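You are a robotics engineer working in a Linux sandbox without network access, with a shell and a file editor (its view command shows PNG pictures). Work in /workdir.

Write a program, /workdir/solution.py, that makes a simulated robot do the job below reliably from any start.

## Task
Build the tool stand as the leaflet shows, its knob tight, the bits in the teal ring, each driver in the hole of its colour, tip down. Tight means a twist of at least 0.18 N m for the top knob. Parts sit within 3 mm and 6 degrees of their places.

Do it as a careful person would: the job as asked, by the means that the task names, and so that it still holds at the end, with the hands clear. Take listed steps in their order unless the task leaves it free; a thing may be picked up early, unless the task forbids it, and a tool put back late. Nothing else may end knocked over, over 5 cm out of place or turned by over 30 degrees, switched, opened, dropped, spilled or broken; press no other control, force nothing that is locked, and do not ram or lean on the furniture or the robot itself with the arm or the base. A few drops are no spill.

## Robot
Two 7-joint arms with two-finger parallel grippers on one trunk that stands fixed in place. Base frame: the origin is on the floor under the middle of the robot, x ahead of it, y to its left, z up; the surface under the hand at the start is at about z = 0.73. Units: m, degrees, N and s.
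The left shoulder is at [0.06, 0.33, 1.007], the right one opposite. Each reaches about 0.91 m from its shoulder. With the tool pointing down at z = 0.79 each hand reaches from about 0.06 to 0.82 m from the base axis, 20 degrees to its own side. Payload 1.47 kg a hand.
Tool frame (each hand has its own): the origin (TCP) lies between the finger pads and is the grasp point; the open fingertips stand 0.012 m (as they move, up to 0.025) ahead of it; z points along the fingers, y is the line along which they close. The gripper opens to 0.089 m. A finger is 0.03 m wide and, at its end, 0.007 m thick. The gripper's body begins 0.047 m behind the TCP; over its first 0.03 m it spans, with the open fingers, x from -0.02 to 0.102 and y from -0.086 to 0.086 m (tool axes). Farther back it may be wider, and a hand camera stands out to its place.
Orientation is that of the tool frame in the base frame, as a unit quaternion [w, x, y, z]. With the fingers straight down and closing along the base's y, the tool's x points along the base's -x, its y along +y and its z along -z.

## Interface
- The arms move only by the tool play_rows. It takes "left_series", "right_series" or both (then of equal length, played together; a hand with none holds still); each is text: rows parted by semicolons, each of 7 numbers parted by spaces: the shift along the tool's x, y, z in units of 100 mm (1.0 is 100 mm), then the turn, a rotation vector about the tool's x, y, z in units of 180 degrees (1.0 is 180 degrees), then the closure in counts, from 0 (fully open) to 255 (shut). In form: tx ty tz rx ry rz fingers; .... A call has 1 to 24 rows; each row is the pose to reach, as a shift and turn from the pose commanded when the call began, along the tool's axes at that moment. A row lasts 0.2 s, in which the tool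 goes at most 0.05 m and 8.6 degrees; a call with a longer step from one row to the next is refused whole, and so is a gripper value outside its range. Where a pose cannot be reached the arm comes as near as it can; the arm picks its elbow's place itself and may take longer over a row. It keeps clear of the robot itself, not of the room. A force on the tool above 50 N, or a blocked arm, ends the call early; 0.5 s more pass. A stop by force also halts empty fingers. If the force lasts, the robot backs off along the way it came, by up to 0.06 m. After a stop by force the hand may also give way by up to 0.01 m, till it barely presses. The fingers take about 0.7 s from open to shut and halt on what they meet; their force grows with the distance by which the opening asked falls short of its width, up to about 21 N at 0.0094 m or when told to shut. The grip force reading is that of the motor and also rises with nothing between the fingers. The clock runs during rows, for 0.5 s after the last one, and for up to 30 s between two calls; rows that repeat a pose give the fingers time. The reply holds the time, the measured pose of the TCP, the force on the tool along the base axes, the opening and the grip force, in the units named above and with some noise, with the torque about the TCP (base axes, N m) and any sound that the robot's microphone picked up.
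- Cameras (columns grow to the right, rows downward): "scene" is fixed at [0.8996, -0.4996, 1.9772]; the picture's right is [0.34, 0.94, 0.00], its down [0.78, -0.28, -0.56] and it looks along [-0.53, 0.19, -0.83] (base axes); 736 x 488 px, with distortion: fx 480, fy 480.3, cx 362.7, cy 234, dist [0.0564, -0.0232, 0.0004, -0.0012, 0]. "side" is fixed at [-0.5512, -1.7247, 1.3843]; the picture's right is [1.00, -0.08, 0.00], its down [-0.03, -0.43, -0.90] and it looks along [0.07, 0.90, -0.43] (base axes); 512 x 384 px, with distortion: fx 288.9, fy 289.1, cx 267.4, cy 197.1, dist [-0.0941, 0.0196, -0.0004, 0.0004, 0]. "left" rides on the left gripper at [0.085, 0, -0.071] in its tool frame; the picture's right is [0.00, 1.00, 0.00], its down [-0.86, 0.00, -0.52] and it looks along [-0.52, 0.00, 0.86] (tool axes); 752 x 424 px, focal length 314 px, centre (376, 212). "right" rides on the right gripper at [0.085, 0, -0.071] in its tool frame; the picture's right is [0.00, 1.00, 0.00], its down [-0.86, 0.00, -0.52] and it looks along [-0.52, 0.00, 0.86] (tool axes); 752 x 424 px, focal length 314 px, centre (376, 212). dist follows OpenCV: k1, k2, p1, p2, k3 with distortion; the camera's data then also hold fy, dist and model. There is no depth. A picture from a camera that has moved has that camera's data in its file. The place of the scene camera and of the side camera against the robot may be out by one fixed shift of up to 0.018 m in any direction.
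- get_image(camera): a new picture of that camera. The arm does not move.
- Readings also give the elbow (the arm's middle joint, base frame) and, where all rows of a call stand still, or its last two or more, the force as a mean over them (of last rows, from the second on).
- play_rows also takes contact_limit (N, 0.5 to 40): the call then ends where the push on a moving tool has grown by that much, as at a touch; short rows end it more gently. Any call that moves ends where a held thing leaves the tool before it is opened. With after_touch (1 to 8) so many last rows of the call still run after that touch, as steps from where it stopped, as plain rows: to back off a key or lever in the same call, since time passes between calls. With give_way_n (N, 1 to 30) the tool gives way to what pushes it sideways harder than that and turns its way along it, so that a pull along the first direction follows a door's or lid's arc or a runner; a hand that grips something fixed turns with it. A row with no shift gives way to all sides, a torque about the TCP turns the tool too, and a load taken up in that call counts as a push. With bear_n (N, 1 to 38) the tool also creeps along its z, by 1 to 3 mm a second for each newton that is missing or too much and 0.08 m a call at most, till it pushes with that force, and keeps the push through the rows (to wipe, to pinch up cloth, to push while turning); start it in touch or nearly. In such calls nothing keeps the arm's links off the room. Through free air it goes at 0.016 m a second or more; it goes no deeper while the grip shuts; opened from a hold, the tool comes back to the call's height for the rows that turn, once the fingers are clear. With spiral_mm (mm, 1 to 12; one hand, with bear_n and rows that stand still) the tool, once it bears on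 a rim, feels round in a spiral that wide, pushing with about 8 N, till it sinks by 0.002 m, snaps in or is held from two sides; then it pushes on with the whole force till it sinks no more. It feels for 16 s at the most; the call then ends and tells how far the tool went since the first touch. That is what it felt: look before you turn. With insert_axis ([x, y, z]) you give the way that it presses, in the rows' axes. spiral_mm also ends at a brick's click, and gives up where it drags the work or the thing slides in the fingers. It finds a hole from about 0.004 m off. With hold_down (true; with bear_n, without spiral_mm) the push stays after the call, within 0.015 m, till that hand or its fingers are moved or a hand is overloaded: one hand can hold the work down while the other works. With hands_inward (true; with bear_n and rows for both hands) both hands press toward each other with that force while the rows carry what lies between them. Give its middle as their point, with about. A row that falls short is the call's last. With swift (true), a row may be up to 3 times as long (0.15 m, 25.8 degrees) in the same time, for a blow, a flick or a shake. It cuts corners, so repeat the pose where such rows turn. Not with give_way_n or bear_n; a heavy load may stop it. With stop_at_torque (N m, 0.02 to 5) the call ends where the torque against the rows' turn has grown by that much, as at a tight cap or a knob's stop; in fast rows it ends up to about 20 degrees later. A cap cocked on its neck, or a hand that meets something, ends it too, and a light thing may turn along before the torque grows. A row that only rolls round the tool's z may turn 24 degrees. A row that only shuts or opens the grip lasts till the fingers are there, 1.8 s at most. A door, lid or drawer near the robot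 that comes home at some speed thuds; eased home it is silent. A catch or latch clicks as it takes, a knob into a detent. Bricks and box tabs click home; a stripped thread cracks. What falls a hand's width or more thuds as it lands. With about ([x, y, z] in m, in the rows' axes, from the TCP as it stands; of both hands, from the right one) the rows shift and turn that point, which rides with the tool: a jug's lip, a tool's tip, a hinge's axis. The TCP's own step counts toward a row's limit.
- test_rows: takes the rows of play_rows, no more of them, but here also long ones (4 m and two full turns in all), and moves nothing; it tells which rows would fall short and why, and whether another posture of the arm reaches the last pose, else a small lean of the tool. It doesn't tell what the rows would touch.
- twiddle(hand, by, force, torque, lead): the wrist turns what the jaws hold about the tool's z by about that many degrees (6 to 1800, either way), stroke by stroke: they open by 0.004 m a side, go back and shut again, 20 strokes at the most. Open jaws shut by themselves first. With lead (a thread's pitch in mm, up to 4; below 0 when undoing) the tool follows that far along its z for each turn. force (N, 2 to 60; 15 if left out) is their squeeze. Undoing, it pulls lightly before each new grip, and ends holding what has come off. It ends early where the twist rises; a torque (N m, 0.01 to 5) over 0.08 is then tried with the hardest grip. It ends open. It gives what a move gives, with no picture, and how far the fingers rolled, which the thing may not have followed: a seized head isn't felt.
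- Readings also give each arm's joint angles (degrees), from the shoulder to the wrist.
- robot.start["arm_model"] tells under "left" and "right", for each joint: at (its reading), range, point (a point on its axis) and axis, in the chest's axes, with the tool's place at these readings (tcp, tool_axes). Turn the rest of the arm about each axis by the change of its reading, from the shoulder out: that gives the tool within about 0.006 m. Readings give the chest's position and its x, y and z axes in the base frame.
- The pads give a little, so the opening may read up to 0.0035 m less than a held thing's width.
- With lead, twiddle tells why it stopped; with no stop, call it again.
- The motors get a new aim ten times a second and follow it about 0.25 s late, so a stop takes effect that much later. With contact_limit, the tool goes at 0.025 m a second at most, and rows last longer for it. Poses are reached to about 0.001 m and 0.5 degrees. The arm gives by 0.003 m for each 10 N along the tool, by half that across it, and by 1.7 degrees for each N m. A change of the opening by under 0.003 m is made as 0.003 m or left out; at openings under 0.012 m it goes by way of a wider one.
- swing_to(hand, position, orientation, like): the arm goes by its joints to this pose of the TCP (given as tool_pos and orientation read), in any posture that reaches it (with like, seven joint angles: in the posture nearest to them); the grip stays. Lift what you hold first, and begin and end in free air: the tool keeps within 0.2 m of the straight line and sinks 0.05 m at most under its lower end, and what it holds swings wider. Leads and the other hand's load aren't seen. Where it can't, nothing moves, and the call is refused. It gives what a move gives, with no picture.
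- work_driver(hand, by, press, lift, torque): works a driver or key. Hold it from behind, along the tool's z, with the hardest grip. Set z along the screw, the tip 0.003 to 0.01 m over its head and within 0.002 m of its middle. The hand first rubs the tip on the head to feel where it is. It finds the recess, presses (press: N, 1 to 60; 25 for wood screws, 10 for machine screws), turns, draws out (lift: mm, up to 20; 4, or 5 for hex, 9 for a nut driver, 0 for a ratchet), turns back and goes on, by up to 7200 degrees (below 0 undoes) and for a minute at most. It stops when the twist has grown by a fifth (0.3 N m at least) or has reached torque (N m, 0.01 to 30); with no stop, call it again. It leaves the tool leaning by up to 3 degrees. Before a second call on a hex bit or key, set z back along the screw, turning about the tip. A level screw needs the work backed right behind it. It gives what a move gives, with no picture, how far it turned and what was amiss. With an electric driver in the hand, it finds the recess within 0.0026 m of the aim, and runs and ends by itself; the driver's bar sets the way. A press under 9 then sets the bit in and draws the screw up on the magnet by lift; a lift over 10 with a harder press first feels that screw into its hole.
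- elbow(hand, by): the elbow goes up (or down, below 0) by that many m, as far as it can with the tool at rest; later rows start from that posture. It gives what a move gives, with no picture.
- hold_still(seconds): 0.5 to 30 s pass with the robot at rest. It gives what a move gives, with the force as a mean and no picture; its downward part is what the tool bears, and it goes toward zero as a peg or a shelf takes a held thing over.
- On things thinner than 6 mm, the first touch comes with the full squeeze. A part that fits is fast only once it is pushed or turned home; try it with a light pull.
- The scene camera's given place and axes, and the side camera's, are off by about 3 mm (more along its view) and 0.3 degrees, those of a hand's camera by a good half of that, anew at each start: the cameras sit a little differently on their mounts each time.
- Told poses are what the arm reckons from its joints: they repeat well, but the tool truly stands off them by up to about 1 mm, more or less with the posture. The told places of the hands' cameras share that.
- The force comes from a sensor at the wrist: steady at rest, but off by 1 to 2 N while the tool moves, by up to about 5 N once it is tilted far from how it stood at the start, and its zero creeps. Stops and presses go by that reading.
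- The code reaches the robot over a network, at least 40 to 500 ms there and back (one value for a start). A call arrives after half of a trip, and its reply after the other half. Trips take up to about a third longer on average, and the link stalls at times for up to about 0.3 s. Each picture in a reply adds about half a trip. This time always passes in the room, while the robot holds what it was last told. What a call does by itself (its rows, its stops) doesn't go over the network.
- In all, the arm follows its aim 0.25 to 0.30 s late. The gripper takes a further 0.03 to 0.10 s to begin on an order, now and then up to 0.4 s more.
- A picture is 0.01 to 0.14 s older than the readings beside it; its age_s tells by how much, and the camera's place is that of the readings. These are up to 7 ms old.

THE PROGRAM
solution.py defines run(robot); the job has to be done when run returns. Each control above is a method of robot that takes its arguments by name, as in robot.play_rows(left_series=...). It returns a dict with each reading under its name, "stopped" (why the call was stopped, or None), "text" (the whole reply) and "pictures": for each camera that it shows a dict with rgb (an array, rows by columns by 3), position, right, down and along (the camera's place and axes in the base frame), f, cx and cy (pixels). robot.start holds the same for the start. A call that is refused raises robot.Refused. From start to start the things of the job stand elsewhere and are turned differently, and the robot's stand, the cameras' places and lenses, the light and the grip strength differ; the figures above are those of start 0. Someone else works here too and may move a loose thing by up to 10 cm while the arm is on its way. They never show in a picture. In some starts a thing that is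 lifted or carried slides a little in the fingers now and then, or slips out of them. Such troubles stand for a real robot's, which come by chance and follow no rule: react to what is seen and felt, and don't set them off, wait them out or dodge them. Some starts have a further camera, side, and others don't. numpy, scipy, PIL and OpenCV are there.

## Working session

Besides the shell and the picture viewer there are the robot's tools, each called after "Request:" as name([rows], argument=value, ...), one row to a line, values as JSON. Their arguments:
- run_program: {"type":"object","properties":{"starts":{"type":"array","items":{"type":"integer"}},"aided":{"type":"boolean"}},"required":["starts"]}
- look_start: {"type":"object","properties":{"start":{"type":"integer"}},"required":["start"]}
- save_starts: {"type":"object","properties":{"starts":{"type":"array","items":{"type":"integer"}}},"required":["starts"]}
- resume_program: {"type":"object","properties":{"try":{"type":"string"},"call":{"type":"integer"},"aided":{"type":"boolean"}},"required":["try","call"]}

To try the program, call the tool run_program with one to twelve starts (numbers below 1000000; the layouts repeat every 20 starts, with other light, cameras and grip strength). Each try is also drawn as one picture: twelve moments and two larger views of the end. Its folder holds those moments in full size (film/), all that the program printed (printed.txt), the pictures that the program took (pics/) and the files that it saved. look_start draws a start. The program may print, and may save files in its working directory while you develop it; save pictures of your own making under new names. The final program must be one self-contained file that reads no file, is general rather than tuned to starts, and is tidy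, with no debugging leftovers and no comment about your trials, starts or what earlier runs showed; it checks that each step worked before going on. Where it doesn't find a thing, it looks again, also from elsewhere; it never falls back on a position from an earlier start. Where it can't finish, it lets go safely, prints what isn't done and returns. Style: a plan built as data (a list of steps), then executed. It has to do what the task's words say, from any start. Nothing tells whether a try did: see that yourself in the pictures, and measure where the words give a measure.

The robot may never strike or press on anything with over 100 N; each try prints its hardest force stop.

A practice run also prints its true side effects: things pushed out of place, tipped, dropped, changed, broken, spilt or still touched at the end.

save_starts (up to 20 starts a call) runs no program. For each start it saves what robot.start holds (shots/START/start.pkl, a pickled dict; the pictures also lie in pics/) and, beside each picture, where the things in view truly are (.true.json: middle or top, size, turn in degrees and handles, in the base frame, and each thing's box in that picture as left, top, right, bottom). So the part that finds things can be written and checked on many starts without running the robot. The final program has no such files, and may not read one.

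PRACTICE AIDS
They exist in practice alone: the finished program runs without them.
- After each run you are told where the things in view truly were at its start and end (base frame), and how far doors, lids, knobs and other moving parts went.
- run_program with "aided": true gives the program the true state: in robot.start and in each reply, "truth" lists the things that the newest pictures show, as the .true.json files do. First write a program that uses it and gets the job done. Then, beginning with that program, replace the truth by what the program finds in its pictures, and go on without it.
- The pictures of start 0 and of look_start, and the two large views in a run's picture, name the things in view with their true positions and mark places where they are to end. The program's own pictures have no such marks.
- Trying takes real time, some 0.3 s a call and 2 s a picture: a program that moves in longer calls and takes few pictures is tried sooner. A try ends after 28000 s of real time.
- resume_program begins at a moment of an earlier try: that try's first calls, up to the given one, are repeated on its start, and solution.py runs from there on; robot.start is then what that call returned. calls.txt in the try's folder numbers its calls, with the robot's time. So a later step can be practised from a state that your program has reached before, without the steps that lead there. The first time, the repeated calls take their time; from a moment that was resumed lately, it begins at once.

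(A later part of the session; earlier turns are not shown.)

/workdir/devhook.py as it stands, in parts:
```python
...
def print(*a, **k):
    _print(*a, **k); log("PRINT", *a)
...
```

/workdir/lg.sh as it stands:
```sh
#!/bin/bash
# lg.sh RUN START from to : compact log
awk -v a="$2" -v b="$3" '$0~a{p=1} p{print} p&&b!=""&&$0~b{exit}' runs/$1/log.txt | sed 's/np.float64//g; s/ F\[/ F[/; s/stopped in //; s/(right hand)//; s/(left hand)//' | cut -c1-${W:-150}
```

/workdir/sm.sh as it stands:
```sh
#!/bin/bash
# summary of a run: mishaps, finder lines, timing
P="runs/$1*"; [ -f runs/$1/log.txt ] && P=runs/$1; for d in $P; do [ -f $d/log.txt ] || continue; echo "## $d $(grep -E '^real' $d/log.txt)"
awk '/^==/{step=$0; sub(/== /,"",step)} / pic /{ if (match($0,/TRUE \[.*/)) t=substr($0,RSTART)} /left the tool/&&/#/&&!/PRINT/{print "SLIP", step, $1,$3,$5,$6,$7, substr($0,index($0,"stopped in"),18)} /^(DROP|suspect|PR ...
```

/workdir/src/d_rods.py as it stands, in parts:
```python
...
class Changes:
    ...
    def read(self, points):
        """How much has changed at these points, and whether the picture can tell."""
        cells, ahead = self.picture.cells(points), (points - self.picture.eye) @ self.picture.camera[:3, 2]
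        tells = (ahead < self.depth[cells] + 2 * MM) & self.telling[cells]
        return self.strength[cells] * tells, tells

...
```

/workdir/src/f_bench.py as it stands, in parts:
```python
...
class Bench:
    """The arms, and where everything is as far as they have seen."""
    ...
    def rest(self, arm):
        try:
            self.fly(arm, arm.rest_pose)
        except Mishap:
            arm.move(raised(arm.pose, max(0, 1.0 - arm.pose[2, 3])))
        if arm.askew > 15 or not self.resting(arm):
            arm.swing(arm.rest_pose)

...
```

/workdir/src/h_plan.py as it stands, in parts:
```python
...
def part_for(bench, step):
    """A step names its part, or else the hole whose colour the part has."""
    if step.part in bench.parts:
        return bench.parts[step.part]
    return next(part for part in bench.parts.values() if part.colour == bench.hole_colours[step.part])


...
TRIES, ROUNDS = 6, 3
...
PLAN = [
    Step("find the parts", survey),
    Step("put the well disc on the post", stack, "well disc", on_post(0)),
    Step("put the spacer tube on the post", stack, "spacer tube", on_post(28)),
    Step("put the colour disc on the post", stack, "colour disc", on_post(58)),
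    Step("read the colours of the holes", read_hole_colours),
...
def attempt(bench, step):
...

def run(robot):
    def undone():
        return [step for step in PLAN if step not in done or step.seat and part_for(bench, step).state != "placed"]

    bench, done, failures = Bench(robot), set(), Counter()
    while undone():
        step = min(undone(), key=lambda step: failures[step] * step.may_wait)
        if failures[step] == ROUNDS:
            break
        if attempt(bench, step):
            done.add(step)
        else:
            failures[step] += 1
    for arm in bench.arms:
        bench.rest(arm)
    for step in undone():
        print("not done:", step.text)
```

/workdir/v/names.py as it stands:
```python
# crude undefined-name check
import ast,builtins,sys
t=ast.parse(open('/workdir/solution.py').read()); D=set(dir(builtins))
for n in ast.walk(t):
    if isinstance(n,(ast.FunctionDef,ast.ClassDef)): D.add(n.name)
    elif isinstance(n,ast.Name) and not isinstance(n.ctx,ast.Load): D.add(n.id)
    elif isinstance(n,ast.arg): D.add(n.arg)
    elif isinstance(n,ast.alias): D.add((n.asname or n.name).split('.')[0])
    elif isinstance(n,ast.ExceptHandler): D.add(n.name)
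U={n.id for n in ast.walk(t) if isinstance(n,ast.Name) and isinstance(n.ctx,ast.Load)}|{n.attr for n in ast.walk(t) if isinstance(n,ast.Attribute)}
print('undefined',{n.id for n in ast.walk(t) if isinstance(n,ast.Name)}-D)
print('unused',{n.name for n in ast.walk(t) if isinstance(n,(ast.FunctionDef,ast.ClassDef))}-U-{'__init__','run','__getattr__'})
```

```bash
cd /workdir && cat src/e_arm.py && cp -r src v/src_ctx9_a
```

```text
# ---------------------------------------------------------------- arms

class Mishap(Exception):
    """A step did not go as planned; it may be tried again."""


def between(start, end, sweep=None, stride=0.04, twist=8.0):
    """Evenly spaced poses from after the start to the end, turning by sweep about the vertical."""
    if sweep is None:
        sweep = wrapped(heading_of(end) - heading_of(start))
    rest = step_between(start, turn(Z, -sweep) @ end)[3:]
    way = end[:3, 3] - start[:3, 3]
    count = int(np.ceil(max(np.linalg.norm(way) / stride, np.hypot(sweep, np.degrees(np.linalg.norm(rest))) / twist, 0.5)))
    poses = []
    for share in np.arange(1, count + 1) / count:
        pose = turn(Z, share * sweep) @ nudged(start, np.r_[0, 0, 0, share * rest])
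        pose[:3, 3] = start[:3, 3] + share * way
        poses.append(pose)
    return poses


class Arm:
    """An arm with its hand. While it has a load, hold is that part's pose in the tool's frame."""

    def __init__(self, robot, side):
        self.robot, self.side = robot, side
        self.sense = 1 if side == "left" else -1
        self.shoulder = np.array([0.06, 0.33 * self.sense, 1.007])
        self.rest_pose = tool_at((0.30, 0.42 * self.sense, 1.04), 55 * self.sense)
        self.closure, self.mount = 0, CAMERA_MOUNT
        self.load, self.grip, self.hold = None, None, None
        self.bias = np.zeros(3)
        self.first_shot = robot.start["pictures"][side]
        self.read(robot.start)

    def read(self, reply):
        w, x, y, z = reply[f"{self.side}_orientation"]
        self.reported = np.array(reply[f"{self.side}_tool_pos"])
        self.pose = shift(*self.reported + self.bias)
        self.pose[:3, :3] = Rotation.from_quat([x, y, z, w]).as_matrix()
        self.opening = reply[f"{self.side}_opening"]
        self.force = np.array(reply[f"{self.side}_wrist_force"])
        self.torque = np.array(reply[f"{self.side}_wrist_torque"])
        self.joints = reply[f"{self.side}_joint angles"]
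        return reply

    def shoot(self):
        return self.robot.get_image(camera=self.side)["pictures"][self.side]

    def look(self):
        picture = Picture(self.shoot(), self.mount, self.opening)
        self.pose = picture.tool
        self.bias += 0.3 * (self.pose[:3, 3] - self.reported - self.bias)
        return picture

    def view_at(self, tool):
        return View(tool, self.first_shot, self.mount, FULL_OPENING)

    def outline(self, *openings):
        """Points all over the hand as it is and at these openings, and over its load, in the tool's frame."""
        points = [hand_points(opening) for opening in (self.opening, *openings)]
        return np.concatenate(points + ([carry(self.hold, self.load.shape.points)] if self.load else []))

    def rows(self, poses):
        steps, before = [], np.zeros(3)
        for pose in poses:
            step = step_between(self.pose, pose)
            twins = step[3:] + np.outer([0, -2 * np.pi, 2 * np.pi], unit(step[3:]))
            before = twins[np.linalg.norm(twins - before, axis=1).argmin()]
            steps.append(np.r_[step[:3], before])
        series = "; ".join(" ".join(f"{value:.6f}" for value in (*step[:3] * 10, *step[3:] / np.pi))
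                           + f" {self.closure}" for step in steps)
        return {f"{self.side}_series": series}

    def follow(self, poses, **options):
        """Plays poses; returns why the arm stopped early, or None."""
        for first in range(0, len(poses), 24):
            batch = poses[first:first + 24]
            reply = self.read(self.robot.play_rows(**self.rows(batch), **options))
            if reply["stopped"]:
                return reply["stopped"]
            if "out of reach" in reply["text"] and distance_between(self.pose, batch[-1]) > 3 * MM:
                return "out of reach"
        return None

    def move(self, *poses, stride=0.04, **options):
        """Goes in straight lines through these poses."""
        legs = [between(a, b, stride=stride) for a, b in zip([self.pose, *poses], poses)]
        return self.follow(sum(legs, []), **options)

    def set_opening(self, opening):
        self.closure = int(np.clip(round(255 * (1 - opening / FULL_OPENING)), 0, 255))

    def open_to(self, opening):
        self.set_opening(opening)
        self.follow([self.pose] * 2)

    @property
    def still_holds(self):
        return self.opening > (1.2 if self.load.kind is BIT else 0.5 * self.grip.width) * MM

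    def swing(self, tool):
        """Goes to a pose high in the air and ends with the elbow up and the wrist at ease."""
        like = [-self.sense * self.bearing(tool), -20, 0, 130, 0, 70, self.winding(tool) - 175]
        orientation = np.roll(Rotation.from_matrix(tool[:3, :3]).as_quat(), 1)
        try:
            self.read(self.robot.swing_to(hand=self.side, position=tool[:3, 3].tolist(),
                                          orientation=orientation.tolist(), like=[float(angle) for angle in like]))
        except self.robot.Refused:
            self.move(tool)

    def can_follow(self, poses):
        picked = [poses[k] for k in np.unique(np.linspace(0, len(poses) - 1, 24).round().astype(int))]
        try:
            return "fall short" not in self.robot.test_rows(**self.rows(picked))["text"]
        except self.robot.Refused:
            return False

    def bearing(self, tool):
        wrist = carry(tool, (0, 0, -0.247)) - self.shoulder
        return np.degrees(np.arctan2(wrist[1], wrist[0]))

    def winding(self, tool, near=175):
        """The wrist's turn at a pose: about 0 to 360 degrees from one of its stops to the other."""
        return near + wrapped(self.sense * (heading_of(tool) - self.bearing(tool)) - near)

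    @property
    def wound(self):
        return self.winding(self.pose, self.joints[6] + 175)

    @property
    def askew(self):
        """How far the shoulder has drifted from the posture with the elbow up, in degrees."""
        return abs(self.joints[0] + self.sense * self.bearing(self.pose))

    def sweep(self, start, end, wound):
        """The turn about the vertical between two poses that keeps the wrist off its stops."""
        return self.sense * (self.winding(end) - wound) + self.bearing(end) - self.bearing(start)

    def strain(self, tool):
        """How awkward a pose is for this arm; infinite where it is out of reach."""
        toward = self.shoulder - carry(tool, (0, 0, -0.247))
        span = np.linalg.norm(toward - 0.076 * unit(toward - tool[:3, 2] * (toward @ tool[:3, 2])))
        if not 0.15 < span < 0.644:
            return np.inf
        wound = self.winding(tool)
        if not 6 < wound < 335:
            return np.inf
        return (max(0, span - 0.59) / 0.025) ** 2 + (max(0, 0.25 - span) / 0.04) ** 2 \
            + (max(0, 25 - wound) / 20) ** 2 + max(0, wound - 60) / 200 + (max(0, -self.sense * tool[1, 3]) / 0.14) ** 2
```

```bash
cd /workdir && python3 - <<'E'
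p='src/h_plan.py'; s=open(p).read()
old=s[s.index('def run(robot):'):]
new='''def next_step(steps, failures):
    """The first of these steps; if that may wait, the one of its sort that has failed least."""
    alike = itertools.takewhile(lambda step: step.action is steps[0].action, steps)
    return min(alike, key=lambda step: failures[step] * step.may_wait)


def run(robot):
    def undone():
        return [step for step in PLAN if step not in done or step.seat and part_for(bench, step).state != "placed"]

    bench, done, failures = Bench(robot), set(), Counter()
    while steps := [step for step in undone() if failures[step] < ROUNDS or not step.may_wait]:
        step = next_step(steps, failures)
        if failures[step] == ROUNDS:
            break
        if attempt(bench, step):
            done.add(step)
        else:
            failures[step] += 1
    for arm in bench.arms:
        bench.rest(arm)
    for step in undone():
        print("not done:", step.text)
'''
s=s.replace(old,new)
open(p,'w').write(s)
E
python3 --version; python3 build.py && python3 v/names.py; cat src/d_rods.py | sed -n 150,220p
```

```text
Python 3.13.15
undefined {'STATE'}
unused set()
            odds = np.max([np.roll(odds, step, 0) - 0.5 * (step / sigma) ** 2 for step in range(-4, 5)], 0).T
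        return np.maximum(picture.sample(np.float32(odds), (places + reach)[None, :, ::-1])[0, :, 0], -5)

    def cues(self, tones):
        """The cues at each place of a patch whose columns run along the axis."""
        def sides(layer, distance):
            return np.array([np.roll(layer, side * round(distance / self.PITCH[1]), 1) for side in (-1, 1)])

        def soft(value, half):
            return value / (value + half)

        smooth, (along, across) = cv2.blur(tones, (1, 3)), np.gradient(tones, axis=(0, 1))
        flanks, core = sides(cv2.blur(smooth, (2, 1)), 3.6), np.array([smooth, *sides(smooth, 0.7)])
        differs = np.linalg.norm(core - np.clip(core, flanks.min(0), flanks.max(0)), axis=-1).max(0)
        edges, steps = soft(np.linalg.norm(cv2.blur(across, (1, 5)), axis=-1), 0.015), np.linalg.norm(along, axis=-1)
        thin, stout, wide = (sides(edges, distance) for distance in (1.1, 2.2, 3.6))
        return [1, soft(differs, 0.06), thin.mean(0), thin.min(0), stout.mean(0), stout.min(0), wide.mean(0),
                soft(cv2.blur(steps, (7, 1)), 0.02), soft(sides(steps, 3.6).min(0), 0.02)]


def bits_in_holes(holes, lean):
    """The ways for a bit to stand in these holes, as prior odds, axis and middles."""
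    pivots = np.array([carry(hole, 4 * MM * Z) for hole in holes])
    return [(2 + 30 * (axis[2] - 1), axis, pivots + (BIT.height / 2 - 4) * MM * axis)
            for axis in directions_within(lean, 1 + lean ** 2 // 6) if holes]


def bits_at_rest(near, relief):
    """The ways for a bit to stand, lie or lean near this point, as prior odds, axis and middles."""
    level = np.c_[polar(1, np.arange(0, 360, 5)), np.zeros(72)]
    slanting = [axis for axis in directions_within(180, 700) if 0.12 < abs(axis[2]) < 0.99]
    along, ways = np.linspace(-0.5, 0.5, 8)[:, None] * BIT.height * MM, []
    for prior, axes, reach, spacing in ((0, [Z], 20, 0.5), (0, level, 14, 0.6), (-4, slanting, 12, 0.8)):
        places = grid(near, *[(-reach * MM, reach * MM)] * 2, spacing * MM)
        for axis in axes:
            belly = places[:, None] + along * axis - 2.1 * MM * np.hypot(*axis[:2]) * Z
            rise = (relief.under(belly, -2 * MM) - belly[..., 2]).max(1, keepdims=True)
            borne = belly[..., 2] + rise - relief.under(belly, 4 * MM) < 1.5 * MM
            stays = (borne[:, :4].any(1) & borne[:, 4:].any(1)) | (axis[2] == 1)
            ways.append((prior, axis, (places + rise * Z)[stays & (np.abs(TABLE + rise[:, 0] - near[2]) < 0.022)]))
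    return ways


def odds_of_change(kind, pose, changes):
    """What it adds to a rod's log odds that the bench has, or has not, changed at this pose."""
    stout = carry(pose, [np.mean(kind.stout) * MM * Z])
    return 3 * (sum(view.merit(kind, stout, pose[None, :3, 2])[0] for view in changes) - 1) if changes else 0


def likeliest_bit(spotters, ways, changes=()):
    """The best of these ways for a bit to be; the support of the result is its log odds."""
    fits = [Fit(None, -np.inf)]
    for prior, axis, middles in ways:
        if len(middles):
            odds = prior + sum(spotter.odds(axis, middles) for spotter in spotters)
            pose = pose_along(middles[odds.argmax()], axis, BIT.height / 2)
            fits.append(Fit(pose, odds.max() + odds_of_change(BIT, pose, changes)))
    return max(fits, key=lambda found: found.support)


def likeliest_driver(guesses, pictures, others, changes=(), slides=(0, -8, 8, -16, 16)):
    """The best fit of a driver from these poses, each also slid along its axis; its support is given as log odds."""
    fits = []
    for guess, slide in itertools.product(guesses, slides):
        body = Body(DRIVER.shape, guess @ shift(z=slide * MM))
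        found = fit_about(body.pose @ shift(z=np.mean(DRIVER.stout) * MM), [body], pictures, (2, 2, 4, 3, 3, 0.01), others)
        pose = found.pose @ body.pose
        fits.append(Fit(pose, 40 * (found.support - 0.52) + odds_of_change(DRIVER, pose, changes)))
    return max(fits, key=lambda found: found.support)
```

Request:
run_program(starts=[60,61,62,63,64,65], aided=true)

```text
start 60: the program ran to its end; ended at 5010 s after 1806 calls; force stops 0; side effects: none; picture: runs/029_start60/film.png
truly, at the start (base frame, m): well disc middle [0.466, 0.246, 0.744], turned -86.0 degrees; spacer tube middle [0.497, -0.026, 0.745], turned 8.0 degrees; colour disc middle [0.635, 0.202, 0.741], turned -88.0 degrees; bit ring middle [0.423, -0.256, 0.741], turned -2.0 degrees; precision driver middle [0.664, -0.177, 0.795], turned -90.0 degrees; precision driver middle [0.626, -0.213, 0.795], turned -90.0 degrees; precision driver middle [0.664, -0.249, 0.795], turned -90.0 degrees; precision driver middle [0.626, -0.141, 0.795], turned -90.0 degrees; precision driver middle [0.626, -0.249, 0.795], turned -90.0 degrees; precision driver middle [0.664, -0.213, 0.795], turned -90.0 degrees; precision driver middle [0.626, -0.177, 0.795], turned -90.0 degrees; precision driver middle [0.664, -0.141, 0.795], turned -90.0 degrees; spare bit middle [0.548, -0.132, 0.748], turned -90.0 degrees; spare bit middle [0.548, -0.157, 0.748], turned -90.0 degrees; spare bit middle [0.548, -0.182, 0.748], turned -90.0 degrees; spare bit middle [0.548, -0.207, 0.748], turned -90.0 degrees
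truly, at the end (base frame, m): well disc middle [0.588, 0.01, 0.762], turned -90.0 degrees; spacer tube middle [0.589, 0.01, 0.791], turned 43.0 degrees; colour disc middle [0.588, 0.009, 0.817], turned -90.0 degrees; bit ring middle [0.588, 0.01, 0.839], turned -90.0 degrees; precision driver middle [0.536, 0.01, 0.813], turned -80.0 degrees; precision driver middle [0.55, -0.028, 0.813], turned -61.0 degrees; precision driver middle [0.587, -0.043, 0.813], turned -111.0 degrees; precision driver middle [0.626, -0.028, 0.813], turned -162.0 degrees; precision driver middle [0.641, 0.01, 0.813], turned -50.0 degrees; precision driver middle [0.625, 0.047, 0.813], turned -60.0 degrees; precision driver middle [0.588, 0.063, 0.813], turned -90.0 degrees; precision driver middle [0.551, 0.047, 0.813], turned -69.0 degrees; spare bit middle [0.594, 0.042, 0.814], turned -169.0 degrees; spare bit middle [0.62, 0.01, 0.846], turned 160.0 degrees; spare bit middle [0.573, 0.037, 0.846], turned -78.0 degrees; spare bit middle [0.604, 0.037, 0.846], turned 169.0 degrees
put the spacer tube on the post: the spacer tube did not go home
put bit 6 in the teal ring: the right arm stopped on its way: stopped in row 4 (right hand): the held thing left the tool; the commanded pose is now the measured one
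put bit 2 in the teal ring: the bit 2 slipped out of the fingers
put bit 3 in the teal ring: the fingers missed the bit 3
put bit 3 in the teal ring: the fingers missed the bit 3
put bit 3 in the teal ring: the fingers missed the bit 3
put bit 3 in the teal ring: the fingers missed the bit 3
put bit 3 in the teal ring: the fingers missed the bit 3
put bit 3 in the teal ring: there is no room to grip the bit 3
put bit 3 in the teal ring: there is no room to grip the bit 3
put bit 3 in the teal ring: there is no room to grip the bit 3
put bit 3 in the teal ring: there is no room to grip the bit 3
put bit 3 in the teal ring: there is no room to grip the bit 3
put bit 3 in the teal ring: there is no room to grip the bit 3
put bit 3 in the teal ring: the fingers missed the bit 3
put bit 3 in the teal ring: there is no room to grip the bit 3
put bit 3 in the teal ring: there is no room to grip the bit 3
put bit 3 in the teal ring: there is no room to grip the bit 3
put bit 3 in the teal ring: there is no room to grip the bit 3
put bit 3 in the teal ring: there is no room to grip the bit 3
put bit 3 in the teal ring: there is no room to grip the bit 3
not done: put bit 3 in the teal ring

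start 61: the program ran to its end; ended at 1308 s after 544 calls; force stops 0; side effects: none; picture: runs/029_start61/film.png
truly, at the start (base frame, m): well disc middle [0.349, 0.34, 0.744], turned -117.0 degrees; spacer tube middle [0.358, 0.012, 0.745], turned 55.0 degrees; colour disc middle [0.536, 0.297, 0.741], turned -100.0 degrees; bit ring middle [0.341, -0.132, 0.741], turned 103.0 degrees; precision driver middle [0.564, -0.077, 0.795], turned -90.0 degrees; precision driver middle [0.526, -0.113, 0.795], turned -90.0 degrees; precision driver middle [0.564, -0.149, 0.795], turned -90.0 degrees; precision driver middle [0.526, -0.041, 0.795], turned -90.0 degrees; precision driver middle [0.526, -0.149, 0.795], turned -90.0 degrees; precision driver middle [0.564, -0.113, 0.795], turned -90.0 degrees; precision driver middle [0.526, -0.077, 0.795], turned -90.0 degrees; precision driver middle [0.564, -0.041, 0.795], turned -90.0 degrees; spare bit middle [0.448, -0.033, 0.748], turned -90.0 degrees; spare bit middle [0.448, -0.058, 0.748], turned -90.0 degrees; spare bit middle [0.448, -0.083, 0.748], turned -90.0 degrees; spare bit middle [0.448, -0.108, 0.748], turned -90.0 degrees
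truly, at the end (base frame, m): well disc middle [0.492, 0.107, 0.762], turned -89.0 degrees; spacer tube middle [0.491, 0.107, 0.791], turned 118.0 degrees; colour disc middle [0.492, 0.108, 0.817], turned -90.0 degrees; bit ring middle [0.492, 0.108, 0.839], turned -91.0 degrees; precision driver middle [0.439, 0.109, 0.813], turned -110.0 degrees; precision driver middle [0.453, 0.07, 0.813], turned -56.0 degrees; precision driver middle [0.492, 0.054, 0.813], turned -101.0 degrees; precision driver middle [0.528, 0.07, 0.813], turned -89.0 degrees; precision driver middle [0.545, 0.107, 0.813], turned -50.0 degrees; precision driver middle [0.53, 0.145, 0.813], turned -131.0 degrees; precision driver middle [0.491, 0.16, 0.813], turned -90.0 degrees; precision driver middle [0.455, 0.145, 0.813], turned -70.0 degrees; spare bit middle [0.508, 0.134, 0.846], turned -142.0 degrees; spare bit middle [0.523, 0.107, 0.846], turned 168.0 degrees; spare bit middle [0.507, 0.08, 0.846], turned 48.0 degrees; spare bit middle [0.461, 0.109, 0.846], turned -12.0 degrees
put bit 1 in the teal ring: the right arm stopped on its way: stopped in row 11 (right hand): the held thing left the tool; the commanded pose is now the measured one

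start 62: the program ran to its end; ended at 1003 s after 438 calls; force stops 0; side effects: none; picture: runs/029_start62/film.png
truly, at the start (base frame, m): well disc middle [0.384, 0.147, 0.744], turned 127.0 degrees; spacer tube middle [0.444, -0.12, 0.745], turned -10.0 degrees; colour disc middle [0.59, 0.169, 0.741], turned -78.0 degrees; bit ring middle [0.403, -0.257, 0.741], turned -132.0 degrees; precision driver middle [0.614, -0.227, 0.795], turned -90.0 degrees; precision driver middle [0.576, -0.263, 0.795], turned -90.0 degrees; precision driver middle [0.614, -0.299, 0.795], turned -90.0 degrees; precision driver middle [0.576, -0.191, 0.795], turned -90.0 degrees; precision driver middle [0.576, -0.299, 0.795], turned -90.0 degrees; precision driver middle [0.614, -0.263, 0.795], turned -90.0 degrees; precision driver middle [0.576, -0.227, 0.795], turned -90.0 degrees; precision driver middle [0.614, -0.191, 0.795], turned -90.0 degrees; spare bit middle [0.498, -0.182, 0.748], turned -90.0 degrees; spare bit middle [0.498, -0.207, 0.748], turned -90.0 degrees; spare bit middle [0.498, -0.232, 0.748], turned -90.0 degrees; spare bit middle [0.498, -0.257, 0.748], turned -90.0 degrees
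truly, at the end (base frame, m): well disc middle [0.54, -0.04, 0.762], turned -90.0 degrees; spacer tube middle [0.54, -0.039, 0.791], turned -101.0 degrees; colour disc middle [0.54, -0.04, 0.817], turned -90.0 degrees; bit ring middle [0.54, -0.04, 0.839], turned -90.0 degrees; precision driver middle [0.488, -0.039, 0.813], turned -50.0 degrees; precision driver middle [0.501, -0.077, 0.813], turned -61.0 degrees; precision driver middle [0.54, -0.094, 0.813], turned -81.0 degrees; precision driver middle [0.576, -0.078, 0.813], turned -101.0 degrees; precision driver middle [0.594, -0.041, 0.813], turned -41.0 degrees; precision driver middle [0.579, -0.003, 0.813], turned -31.0 degrees; precision driver middle [0.541, 0.012, 0.813], turned -90.0 degrees; precision driver middle [0.504, -0.002, 0.813], turned -80.0 degrees; spare bit middle [0.556, -0.013, 0.846], turned -150.0 degrees; spare bit middle [0.571, -0.04, 0.846], turned 160.0 degrees; spare bit middle [0.525, -0.013, 0.846], turned -80.0 degrees; spare bit middle [0.556, -0.066, 0.846], turned 99.0 degrees
put the colour disc on the post: the left arm stopped on its way: stopped in row 7 (left hand): the held thing left the tool; the commanded pose is now the measured one

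start 63: the program ran to its end; ended at 985 s after 411 calls; force stops 0; side effects: none; picture: runs/029_start63/film.png
truly, at the start (base frame, m): well disc middle [0.39, 0.244, 0.744], turned -102.0 degrees; spacer tube middle [0.451, -0.092, 0.745], turned -169.0 degrees; colour disc middle [0.568, 0.242, 0.741], turned -75.0 degrees; bit ring middle [0.364, -0.117, 0.741], turned 76.0 degrees; precision driver middle [0.614, -0.177, 0.795], turned -90.0 degrees; precision driver middle [0.576, -0.213, 0.795], turned -90.0 degrees; precision driver middle [0.614, -0.249, 0.795], turned -90.0 degrees; precision driver middle [0.576, -0.141, 0.795], turned -90.0 degrees; precision driver middle [0.576, -0.249, 0.795], turned -90.0 degrees; precision driver middle [0.614, -0.213, 0.795], turned -90.0 degrees; precision driver middle [0.576, -0.177, 0.795], turned -90.0 degrees; precision driver middle [0.614, -0.141, 0.795], turned -90.0 degrees; spare bit middle [0.498, -0.132, 0.748], turned -90.0 degrees; spare bit middle [0.498, -0.157, 0.748], turned -90.0 degrees; spare bit middle [0.498, -0.182, 0.748], turned -90.0 degrees; spare bit middle [0.498, -0.207, 0.748], turned -90.0 degrees
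truly, at the end (base frame, m): well disc middle [0.539, 0.01, 0.762], turned -90.0 degrees; spacer tube middle [0.539, 0.009, 0.791], turned 110.0 degrees; colour disc middle [0.539, 0.009, 0.817], turned -90.0 degrees; bit ring middle [0.539, 0.01, 0.839], turned -90.0 degrees; precision driver middle [0.487, 0.01, 0.813], turned -79.0 degrees; precision driver middle [0.502, -0.029, 0.813], turned -60.0 degrees; precision driver middle [0.538, -0.045, 0.813], turned -70.0 degrees; precision driver middle [0.575, -0.028, 0.813], turned -100.0 degrees; precision driver middle [0.592, 0.008, 0.813], turned -41.0 degrees; precision driver middle [0.577, 0.047, 0.813], turned -30.0 degrees; precision driver middle [0.538, 0.063, 0.813], turned -89.0 degrees; precision driver middle [0.502, 0.046, 0.813], turned -69.0 degrees; spare bit middle [0.554, 0.037, 0.846], turned -140.0 degrees; spare bit middle [0.57, 0.009, 0.846], turned 160.0 degrees; spare bit middle [0.524, 0.037, 0.846], turned -79.0 degrees; spare bit middle [0.508, 0.01, 0.846], turned -10.0 degrees

start 64: the program ran to its end; ended at 1185 s after 544 calls; force stops 0; side effects: none; picture: runs/029_start64/film.png
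truly, at the start (base frame, m): well disc middle [0.364, 0.019, 0.744], turned 27.0 degrees; spacer tube middle [0.572, 0.093, 0.745], turned 133.0 degrees; colour disc middle [0.5, 0.207, 0.741], turned -94.0 degrees; bit ring middle [0.372, -0.145, 0.741], turned -68.0 degrees; precision driver middle [0.614, -0.227, 0.795], turned -90.0 degrees; precision driver middle [0.576, -0.263, 0.795], turned -90.0 degrees; precision driver middle [0.614, -0.299, 0.795], turned -90.0 degrees; precision driver middle [0.576, -0.191, 0.795], turned -90.0 degrees; precision driver middle [0.576, -0.299, 0.795], turned -90.0 degrees; precision driver middle [0.614, -0.263, 0.795], turned -90.0 degrees; precision driver middle [0.576, -0.227, 0.795], turned -90.0 degrees; precision driver middle [0.614, -0.191, 0.795], turned -90.0 degrees; spare bit middle [0.498, -0.182, 0.748], turned -90.0 degrees; spare bit middle [0.498, -0.207, 0.748], turned -90.0 degrees; spare bit middle [0.498, -0.232, 0.748], turned -90.0 degrees; spare bit middle [0.498, -0.257, 0.748], turned -90.0 degrees
truly, at the end (base frame, m): well disc middle [0.54, -0.04, 0.762], turned -91.0 degrees; colour disc middle [0.54, -0.04, 0.817], turned -90.0 degrees; bit ring middle [0.54, -0.04, 0.839], turned -90.0 degrees; precision driver middle [0.488, -0.039, 0.813], turned -50.0 degrees; precision driver middle [0.504, -0.077, 0.813], turned -31.0 degrees; precision driver middle [0.541, -0.094, 0.813], turned -81.0 degrees; precision driver middle [0.578, -0.077, 0.813], turned -80.0 degrees; precision driver middle [0.593, -0.04, 0.813], turned -41.0 degrees; precision driver middle [0.579, -0.003, 0.813], turned -40.0 degrees; precision driver middle [0.54, 0.013, 0.813], turned -87.0 degrees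; precision driver middle [0.504, -0.003, 0.813], turned -70.0 degrees; spare bit middle [0.557, -0.013, 0.846], turned -106.0 degrees; spare bit middle [0.571, -0.04, 0.846], turned 159.0 degrees; spare bit middle [0.526, -0.013, 0.846], turned -70.0 degrees; spare bit middle [0.556, -0.067, 0.846], turned 100.0 degrees; spare bit middle [0.51, -0.04, 0.846], turned -11.0 degrees
put the colour disc on the post: the left arm stopped on its way: stopped in row 1 (left hand): the held thing left the tool; the commanded pose is now the measured one
put bit 6 in the teal ring: the right arm stopped on its way: stopped in row 6 (right hand): the held thing left the tool; the commanded pose is now the measured one

start 65: the program ran to its end; ended at 888 s after 410 calls; force stops 0; side effects: none; picture: runs/029_start65/film.png
truly, at the start (base frame, m): well disc middle [0.432, 0.067, 0.744], turned 93.0 degrees; spacer tube middle [0.35, -0.192, 0.745], turned -44.0 degrees; colour disc middle [0.598, 0.105, 0.741], turned 89.0 degrees; bit ring middle [0.4, -0.36, 0.741], turned -37.0 degrees; precision driver middle [0.614, -0.277, 0.795], turned -90.0 degrees; precision driver middle [0.576, -0.313, 0.795], turned -90.0 degrees; precision driver middle [0.614, -0.349, 0.795], turned -90.0 degrees; precision driver middle [0.576, -0.241, 0.795], turned -90.0 degrees; precision driver middle [0.576, -0.349, 0.795], turned -90.0 degrees; precision driver middle [0.614, -0.313, 0.795], turned -90.0 degrees; precision driver middle [0.576, -0.277, 0.795], turned -90.0 degrees; precision driver middle [0.614, -0.241, 0.795], turned -90.0 degrees; spare bit middle [0.498, -0.232, 0.748], turned -90.0 degrees; spare bit middle [0.498, -0.257, 0.748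], turned -90.0 degrees; spare bit middle [0.498, -0.282, 0.748], turned -90.0 degrees; spare bit middle [0.498, -0.307, 0.748], turned -90.0 degrees
truly, at the end (base frame, m): well disc middle [0.54, -0.09, 0.762], turned -91.0 degrees; spacer tube middle [0.539, -0.089, 0.791], turned -106.0 degrees; colour disc middle [0.54, -0.09, 0.817], turned -91.0 degrees; bit ring middle [0.54, -0.09, 0.839], turned -90.0 degrees; precision driver middle [0.488, -0.089, 0.813], turned -50.0 degrees; precision driver middle [0.501, -0.127, 0.813], turned -51.0 degrees; precision driver middle [0.54, -0.144, 0.813], turned -101.0 degrees; precision driver middle [0.576, -0.128, 0.813], turned -102.0 degrees; precision driver middle [0.592, -0.092, 0.813], turned -50.0 degrees; precision driver middle [0.579, -0.053, 0.813], turned -40.0 degrees; precision driver middle [0.541, -0.038, 0.813], turned -91.0 degrees; precision driver middle [0.504, -0.052, 0.813], turned -80.0 degrees; spare bit middle [0.555, -0.064, 0.846], turned -140.0 degrees; spare bit middle [0.571, -0.091, 0.846], turned 159.0 degrees; spare bit middle [0.525, -0.063, 0.846], turned -80.0 degrees; spare bit middle [0.556, -0.117, 0.846], turned 100.0 degrees
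```

```bash
cd /workdir; W=170 ./sm.sh 029_start60 | head -60; for s in 61 62 63 64 65; do ./sm.sh 029_start$s; done; grep -A9 "INSPECT" runs/029_start6[1-5]/log.txt | grep driver | sed 's/.*txt-//' | awk '{printf "%s ", $3}'
```

```text
## runs/029_start60 real 4135 cpu 1458
spiral [3.4 0.6 6.3] [-0.06 -0.03 0. ]
!! the spacer tube did not go home
suspect 0.95 [430.13 249.64 745.5 ] [-0.02 -0.01 1. ]
found 0.78 [427.34 249.84 744.43] [-0.01 -0.01 1. ] TRUE [0.428, 0.25, 0.745] tilt 0
spiral [-0.3 0.1 1.1] [-0.02 0. 0. ]
SLIP put bit 6 in the teal ring #223 play11 [0.5615, -0.0794, 0.8413] stopped in row 4 (
!! the right arm slip
suspect 4.32 [ 515. -131. 731.] [ 0.58 0.81 -0.05]
found 11.4 (array([ 513.22, -128.18, 732.1 ]), array([-0.42, -0.91, 0. ])) TRUE [0.514, -0.13, 0.732] tilt 90 yaw -26.0
!! the bit 2 slipped out of the fingers
found 10.3 (array([555.11, 8.39, 844.71]), array([-0.08, -0.21, 0.97])) TRUE [0.557, 0.008, 0.846] tilt 13 yaw -15.0
found -2.8 (array([601.13, 42.55, 838.53]), array([ 0.94, -0.34, 0. ])) TRUE [0.585, 0.051, 0.814] tilt 90 yaw 115.0 TRUE [0.585, 0.051, 0.814] tilt 90 yaw 115.0
suspect 1.95 [585. 49. 812.] [0.89 0.43 0.11]
found 2.1 (array([571.96, 47.86, 812.56]), array([0.91, 0.42, 0. ])) TRUE [0.604, -0.017, 0.846] tilt 0 yaw 99.0 TRUE [0.585, 0.051, 0.814] tilt 90 yaw 115.0 TRUE [0.604,
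suspect 1.89 [603. -17. 844.] [ 0.1 -0.04 0.99]
found 3.7 (array([602.69, -16.93, 844.83]), array([0., 0., 1.])) TRUE [0.585, 0.051, 0.814] tilt 90 yaw 115.0 TRUE [0.585, 0.051, 0.814] tilt 90 yaw 115.0 TRUE [0.604, -0
suspect 1.47 [604. -11. 837.] [-0.2 -0.53 0.82]
found 11.1 (array([602.69, -16.93, 844.83]), array([0., 0., 1.])) TRUE [0.585, 0.051, 0.814] tilt 90 yaw 115.0 TRUE [0.604, -0.017, 0.846] tilt 0 yaw 99.0 TRUE [0.585, 0.
found 1.0 (array([595.08, -2.26, 850.42]), array([0., 0., 1.])) TRUE [0.585, 0.051, 0.814] tilt 90 yaw 115.0
suspect 2.02 [584. 48. 811.] [0.94 0.33 0.11]
found 1.6 (array([570.72, 48.27, 812.68]), array([-0.94, -0.34, 0. ])) TRUE [0.585, 0.051, 0.814] tilt 90 yaw 115.0
suspect 1.43 [575. 46. 811.] [0.7 0.72 0.04]
found 2.2 (array([572.5 , 48.9 , 812.68]), array([0.94, 0.34, 0. ])) TRUE [0.585, 0.051, 0.814] tilt 90 yaw 115.0
suspect 1.25 [592. 53. 814.] [-0.83 -0.18 0.53]
found 0.5 (array([586.51, 47.9 , 812.68]), array([0.91, 0.42, 0. ])) TRUE [0.585, 0.051, 0.814] tilt 90 yaw 115.0
suspect 1.23 [580. 42. 817.] [ 0.81 -0.16 0.57]
found 1.0 (array([571.2 , 47.64, 812.68]), array([0.94, 0.34, 0. ])) TRUE [0.585, 0.051, 0.814] tilt 90 yaw 115.0
!! the fingers missed the bit 3
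found 7.8 (array([572.09, 57.78, 812.68]), array([0.77, 0.64, 0. ])) TRUE [0.585, 0.051, 0.814] tilt 90 yaw 115.0
!! the fingers missed the bit 3
found 9.0 (array([571.34, 57.22, 812.68]), array([0.77, 0.64, 0. ])) TRUE [0.585, 0.051, 0.814] tilt 90 yaw 115.0
!! the fingers missed the bit 3
found 3.4 (array([573.59, 48.86, 812.68]), array([0.94, 0.34, 0. ])) TRUE [0.585, 0.051, 0.814] tilt 90 yaw 115.0
suspect 2.0 [584. 48. 812.] [ 0.88 0.46 -0.11]
found -2.2 (array([569.71, 48.55, 812.68]), array([-0.91, -0.42, 0. ])) TRUE [0.585, 0.051, 0.814] tilt 90 yaw 115.0
suspect 1.35 [576. 43. 812.] [0.95 0.31 0.01]
found 1.0 (array([ 533.95, -196.56, 742.74]), array([-0.09, -1. , 0. ])) TRUE [0.585, 0.051, 0.814] tilt 90 yaw 115.0
found -2.6 (array([570.94, 47.92, 812.68]), array([0.91, 0.42, 0. ])) TRUE [0.585, 0.051, 0.814] tilt 90 yaw 115.0
suspect 1.36 [591. 52. 813.] [0.88 0.41 0.24]
found -2.1 (array([578.19, 49.28, 812.68]), array([0.57, 0.82, 0. ])) TRUE [0.585, 0.051, 0.814] tilt 90 yaw 115.0
suspect 1.11 [556. 6. 845.] [-0.03 0.04 1. ]
found -8.4 (array([555. , 5.69, 850.42]), array([0., 0., 1.])) TRUE [0.585, 0.051, 0.814] tilt 90 yaw 115.0
!! the fingers missed the bit 3
found 6.3 (array([565.38, 51.14, 812.68]), array([-0.77, -0.64, 0. ])) TRUE [0.586, 0.051, 0.814] tilt 90 yaw 113.0
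!! the fingers missed the bit 3
found 1.3 (array([563.93, 48.91, 812.68]), array([-0.82, -0.57, 0. ])) TRUE [0.586, 0.051, 0.814] tilt 90 yaw 113.0
suspect 2.03 [583. 49. 813.] [0.91 0.42 0.05]
found -4.1 (array([596.48, 50.95, 812.68]), array([-0.57, 0.82, 0. ])) TRUE [0.586, 0.051, 0.814] tilt 90 yaw 113.0
suspect 1.36 [592. 52. 813.] [0.85 0.47 0.25]
found 1.2 (array([ 533.95, -201.36, 742.74]), array([-0.09, -1. , 0. ])) TRUE [0.586, 0.051, 0.814] tilt 90 yaw 113.0
found -4.1 (array([602.89, 58.35, 812.68]), array([-0.98, 0.17, 0. ])) TRUE [0.586, 0.051, 0.814] tilt 90 yaw 113.0
suspect 1.18 [580. 43. 819.] [ 0.56 -0.31 0.77]
found 4.0 (array([586.1 , 48.92, 812.68]), array([0.91, 0.42, 0. ])) TRUE [0.586, 0.051, 0.814] tilt 90 yaw 113.0
suspect 1.07 [570. 41. 810.] [0.85 0.19 0.49]
found 0.9 (array([583.66, 51.47, 812.68]), array([0.94, 0.34, 0. ])) TRUE [0.586, 0.051, 0.814] tilt 90 yaw 113.0
!! there is no room to grip the bit 3
found 0.8 (array([578.54, 61.88, 812.68]), array([0.87, 0.5 , 0. ])) TRUE [0.586, 0.051, 0.814] tilt 90 yaw 113.0
suspect 2.18 [584. 48. 812.] [0.9 0.41 0.13]
found -2.8 (array([596.05, 49.42, 812.68]), array([-0.71, 0.71, 0. ])) TRUE [0.586, 0.051, 0.814] tilt 90 yaw 113.0
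## runs/029_start61 real 1170 cpu 233
spiral [-3.9 0.8 0. ] [ 0.01 0.12 -0.01]
SLIP put bit 1 in the teal ring #232 play11 [0.4636, 0.0775, 0.9006] stopped in row 11 
!! the right arm slip
found -5.4 (array([493.91, 66.37, 825.28]), array([0., 0., 1.])) 
suspect 2.36 [476. 36. 731.] [0.01 1. 0.02]
found 4.1 (array([474.91, 34.18, 732.1 ]), array([-0.17, -0.98, 0. ])) TRUE [0.476, 0.032, 0.732] tilt 90 yaw -8.0
suspect 1.5 [474. 28. 731.] [0.19 0.97 0.17]
found 7.8 (array([474.67, 33.24, 732.1 ]), array([-0.17, -0.98, 0. ])) 
stand moved [ 2.08 -0.04 -1.41] -0.40470607147528964
stand moved [ 0.9 0.07 -1.35] -0.32510760060859345
found 7.7 (array([454.62, 146.3 , 813.13]), array([ 0.04, -0.02, 1. ])) TRUE [0.455, 0.145, 0.813] tilt 2 yaw -70.0
INSPECT 9 8 8 7 7 7 8 4
## runs/029_start62 real 901 cpu 128
SLIP put the colour disc on the post #77 play11 [0.5638, 0.0604, 0.865] stopped in row 7 (
!! the left arm slip
suspect 0.86 [574.2 84.59 740.45] [-0. -0.01 1. ]
found 0.77 [572.95 83.92 740.92] [-0. -0. 1.] TRUE [0.573, 0.084, 0.741] tilt 0
INSPECT 9 11 12 8 11 10 9 10
## runs/029_start63 real 887 cpu 115
spiral [ 0.6 -0.2 1. ] [-0.04 0.11 0. ]
spiral [-1.5 1.5 7.8] [0.03 0.01 0. ]
INSPECT 8 6 3 8 6 8 7 4
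## runs/029_start64 real 1006 cpu 160
SLIP put the colour disc on the post #90 play11 [0.5004, 0.2061, 0.788] stopped in row 1 (
!! the left arm slip
suspect 0.87 [501.43 206.24 740.22] [0. 0.01 1. ]
found 0.79 [500.95 207.12 740.84] [-0. 0. 1.] TRUE [0.501, 0.206, 0.741] tilt 0
SLIP put bit 6 in the teal ring #210 play13 [0.5197, -0.1034, 0.8759] stopped in row 6 (
!! the right arm slip
suspect 3.04 [ 519. -137. 731.] [0.29 0.94 0.17]
found 9.8 (array([ 521.33, -139.69, 732.1 ]), array([0.09, 1. , 0. ])) TRUE [0.52, -0.139, 0.732] tilt 90 yaw 174.0
found 16.6 (array([ 376.23, -198.58, 732.1 ]), array([-0.5 , -0.87, 0. ])) TRUE [0.375, -0.199, 0.732] tilt 90 yaw 150.0
INSPECT 7 11 10 10 11 11 10 10
## runs/029_start65 real 828 cpu 114
INSPECT 11 4 10 7 8 8 7 7
how 9 8 8 how 9 11 12 how 8 6 3 how 7 11 10 how 11 4 10 
```

```bash
cd /workdir && W=190 ./lg.sh 029_start60 "== put bit 3" "INSPECT" | grep -v "^option\|state s" | head -90; grep -A7 INSPECT runs/029_start60/log.txt | head -8
```

```text
== put bit 3 in the teal ring
   #322 t867 play11 r [0.5416, -0.1964, 0.7982] o0.0129 F[-0.7, -1.5, -0.8] J[-2, 21, 18, 121, -10, 39, -98] 
   #323 pic right 
  fit ['rack'] [ 0.  -0.2  0.2  0.   0.  -0. ] 0.81 300
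   #324 t870 play9 r [0.541, -0.1958, 0.768] o0.0129 F[-0.5, -1.6, -0.8] J[-1, 25, 16, 122, -12, 35, -97] 
   #325 t872 play2 r [0.541, -0.1958, 0.7682] o0.0046 F[-0.8, -1.5, -0.7] J[-1, 25, 16, 122, -12, 35, -97] 
gripped 0.0046 [-0.8 -1.5 -0.7]
   #326 t873 play2 r [0.5408, -0.1955, 0.7884] o0.0046 F[-0.6, -1.6, -0.7] J[-2, 22, 17, 121, -10, 38, -98] 
   #328 t879 play24 r [0.6117, -0.0274, 0.885] o0.0046 F[-0.8, -1.9, -1.0] J[34, 35, -6, 82, 4, 63, 76] 
   #329 pic right TRUE-held(tool) [ 2.5 -1.5 -1.5] tilt 1 mine 0 dyaw 59
  fit ['base'] [-0.4  0.6 -0.2  0.   0.  -0.2] 0.82 477
  fit ['teal ring'] [-0.2  0.2 -0.   0.   0.  -0.4] 0.87 91
   #330 t884 play20 r [0.611, -0.0262, 0.8658] o0.0046 F[-0.8, -1.7, -0.1] J[34, 36, -6, 83, 4, 60, 77] row 18 : CONTACT
lower True [ 0.22  0.09 -0.36] [-0.8 -1.7 -0.1] [ 0.27 -0.12  0.  ]
   #331 t886 play2 r [0.611, -0.0262, 0.8658] o0.0129 F[-0.6, -1.5, -0.5] J[34, 36, -6, 83, 4, 60, 77] 
   #332 t888 play5 r [0.6112, -0.0261, 0.9112] o0.0129 F[-0.8, -1.6, -1.0] J[33, 34, -6, 79, 4, 67, 77] 
== put bit 2 in the teal ring
   #335 t896 play21 r [0.5451, -0.2235, 0.7996] o0.0129 F[-0.6, -1.6, -0.6] J[0, 20, 13, 122, -7, 40, -82] 
   #336 pic right 
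  fit ['rack'] [-0.2  0.2 -0.   0.   0.   0.1] 0.89 265
   #337 t900 play9 r [0.5456, -0.2235, 0.7685] o0.0129 F[-0.5, -1.4, -0.7] J[0, 24, 12, 122, -8, 35, -82] 
   #338 t901 play2 r [0.5455, -0.2235, 0.7686] o0.0038 F[-0.6, -1.4, -0.6] J[0, 24, 12, 122, -8, 34, -82] 
gripped 0.0038 [-0.6 -1.4 -0.6]
   #339 t903 play3 r [0.5459, -0.2237, 0.7885] o0.0028 F[-0.4, -1.6, -0.9] J[0, 21, 13, 122, -8, 37, -83] 
   #341 t908 play15 r [0.5479, 0.0111, 0.8849] o0.0028 F[-0.5, -1.8, -1.0] J[10, 32, 31, 92, -18, 62, -133] 
   #342 pic right TRUE-held(tool) [-1.3 -1.2 12. ] tilt 0 mine 0 dyaw 82
  fit ['base'] [ 0.6 -0.4  0.4  0.   0.   0.2] 0.79 485
  fit ['teal ring'] [ 0.2 -0.1 -0.1  0.  -0.   0.2] 0.8 104
   #343 t910 play20 r [0.5485, 0.012, 0.8829] o0.0 F[-0.6, -1.7, -0.4] J[10, 32, 31, 92, -19, 61, -133] row 4 : CONTACT
lower True [ 0.69  1.8  16.1 ] [-0.6 -1.7 -0.4] [ 0.26 -0.11  0.01]
PRINT put bit 2 in the teal ring: the bit 2 slipped out of the fingers
back out [0. 0. 4.]
   #344 t912 play5 r [0.5481, 0.0112, 0.9226] o0.0 F[-0.9, -1.9, -1.0] J[10, 30, 32, 89, -17, 66, -134] 
   #346 t916 play6 r [0.5404, 0.0093, 0.929] o0.0889 F[-1.8, -0.9, 1.8] J[16, 13, 25, 117, -48, 34, -105] 
   #347 pic right  TRUE [0.585, 0.051, 0.814] tilt 90 yaw 115.0 TRUE [0.557, 0.008, 0.846] tilt 13 yaw -15.0
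   #349 t920 play10 r [0.5485, 0.0251, 0.9284] o0.0889 F[-1.6, -2.5, 0.8] J[35, 37, 18, 76, -41, 84, -59] 
   #350 pic right  TRUE [0.585, 0.051, 0.814] tilt 90 yaw 115.0 TRUE [0.557, 0.008, 0.846] tilt 13 yaw -15.0
   #352 t924 play13 r [0.5363, -0.0065, 0.9056] o0.0889 F[-0.4, -2.2, -1.5] J[26, 38, 12, 73, -8, 86, -1] 
   #353 pic right  TRUE [0.585, 0.051, 0.814] tilt 90 yaw 115.0
   #355 t931 play23 r [0.5483, -0.0039, 0.9291] o0.0889 F[-0.8, -0.1, -0.3] J[32, 10, 0, 121, 38, 24, 120] 
   #356 pic right  TRUE [0.557, 0.008, 0.846] tilt 13 yaw -15.0
CLOSER bit 2 [347, 350, 353, 356] [0.5559, 0.0105, 0.8435] [-0.002, -0.001, 1.0]
found 10.3 (array([555.11,   8.39, 844.71]), array([-0.08, -0.21,  0.97]))
== put bit 1 in the teal ring
   #359 t959 play24 r [0.5524, -0.1698, 0.8779] o0.0123 F[-0.8, -2.3, -0.8] J[11, 21, 11, 104, -12, 65, -34] 
   #360 t963 play14 r [0.5558, -0.261, 0.7988] o0.0123 F[-0.6, -1.8, -0.8] J[-11, 22, 20, 121, -11, 40, -144] 
   #361 pic right 
  fit ['rack'] [ 0.6  0.4  0.  -0.   0.  -0.1] 0.89 297
   #362 t966 play9 r [0.5563, -0.2603, 0.7676] o0.0123 F[-0.4, -1.5, -0.7] J[-10, 26, 18, 121, -14, 36, -142] 
   #363 t968 play2 r [0.5563, -0.2602, 0.7678] o0.0038 F[-0.4, -2.1, -0.7] J[-10, 26, 18, 121, -14, 36, -142] 
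gripped 0.0038 [-0.4 -2.1 -0.7]
   #364 t969 play2 r [0.5561, -0.2601, 0.7883] o0.0038 F[-0.5, -1.7, -0.9] J[-11, 23, 20, 121, -12, 39, -143] 
   #366 t975 play15 r [0.5664, -0.0248, 0.8852] o0.0038 F[-0.4, -1.8, -1.0] J[22, 28, 11, 94, -6, 58, -26] 
   #367 pic right TRUE-held(tool) [15.8 29.4 18.5] tilt 0 mine 0 dyaw -52
  fit ['base'] [-0.8 -0.2 -0.3  0.   0.  -0.1] 0.73 533
  fit ['teal ring'] [-0. -0.  0. -0. -0.  0.] 0.57 187
   #368 t980 play20 r [0.5669, -0.0248, 0.8656] o0.0038 F[-0.4, -2.0, -0.4] J[22, 29, 11, 95, -6, 56, -25] row 18 : CONTACT
lower True [ 0.33  0.05 -0.13] [-0.4 -2.  -0.4] [ 0.3  -0.06  0.01]
   #369 t982 play2 r [0.567, -0.0247, 0.8656] o0.0129 F[-0.5, -1.8, -0.9] J[22, 29, 11, 95, -6, 56, -25] 
   #370 t984 play5 r [0.5664, -0.0238, 0.9091] o0.0129 F[-0.3, -1.6, -0.9] J[22, 26, 11, 92, -5, 62, -26] 
== see that the bits stand in the teal ring
   #372 t989 play13 r [0.5922, 0.0055, 0.916] o0.0886 F[-1.5, -1.9, 1.2] J[32, 31, 14, 88, -44, 65, -76] 
   #373 pic right 
   #374 test right hand would fall short: row 7, 8, 9, 10, 11, 12, 13, 14, 15, 16, 17, 18, 19, 20, 21, 22, 23, 24 (row 7: the arm is stretched; short by 0.001 m and 7.0 degrees; another post
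   #375 test right hand would fall short: row 6, 7, 8, 9, 10, 11, 12, 13, 14, 15, 16, 17, 18, 19, 20, 21, 22 (row 6: the arm is stretched; short by 0.001 m and 8.0 degrees; another posture o
   #376 t996 play20 r [0.2996, -0.4202, 1.0395] o0.0886 F[-0.2, -1.7, -0.8] J[7, -48, -18, 142, -14, 85, -130] 
   #377 t997 swin1 r [0.2997, -0.4201, 1.0396] o0.0886 F[-0.2, -1.8, -0.9] J[-10, -45, -7, 142, -5, 83, -139] 
   #379 t1004 play24 l [0.5493, 0.052, 0.9317] o0.0886 F[-2.1, 0.1, -0.2] J[-119, -52, 110, 77, 64, 107, 34] 
   #380 t1006 play4 l [0.5823, 0.0044, 0.9154] o0.0886 F[-2.0, -0.2, 0.0] J[-119, -54, 112, 78, 76, 99, 53] 
   #381 pic left 
  fit ['base'] [ 1.1 -0.5  0.2  0.   0.   0.1] 0.53 856
INSPECT [373, 381]
INSPECT [373, 381]
    bit 1 4 [0.0, 0.0, 0.0]
    bit 2 2 [0.1, -0.7, -0.0]
    bit 3 -3 [-0.4, 0.3, -0.0]
    bit 4 2 [0.0, 0.0, 0.0]
    bit 5 4 [0.0, 0.0, 0.0]
    bit 6 -8 [0.0, 0.0, 0.0]
== put bit 6 in the teal ring
```

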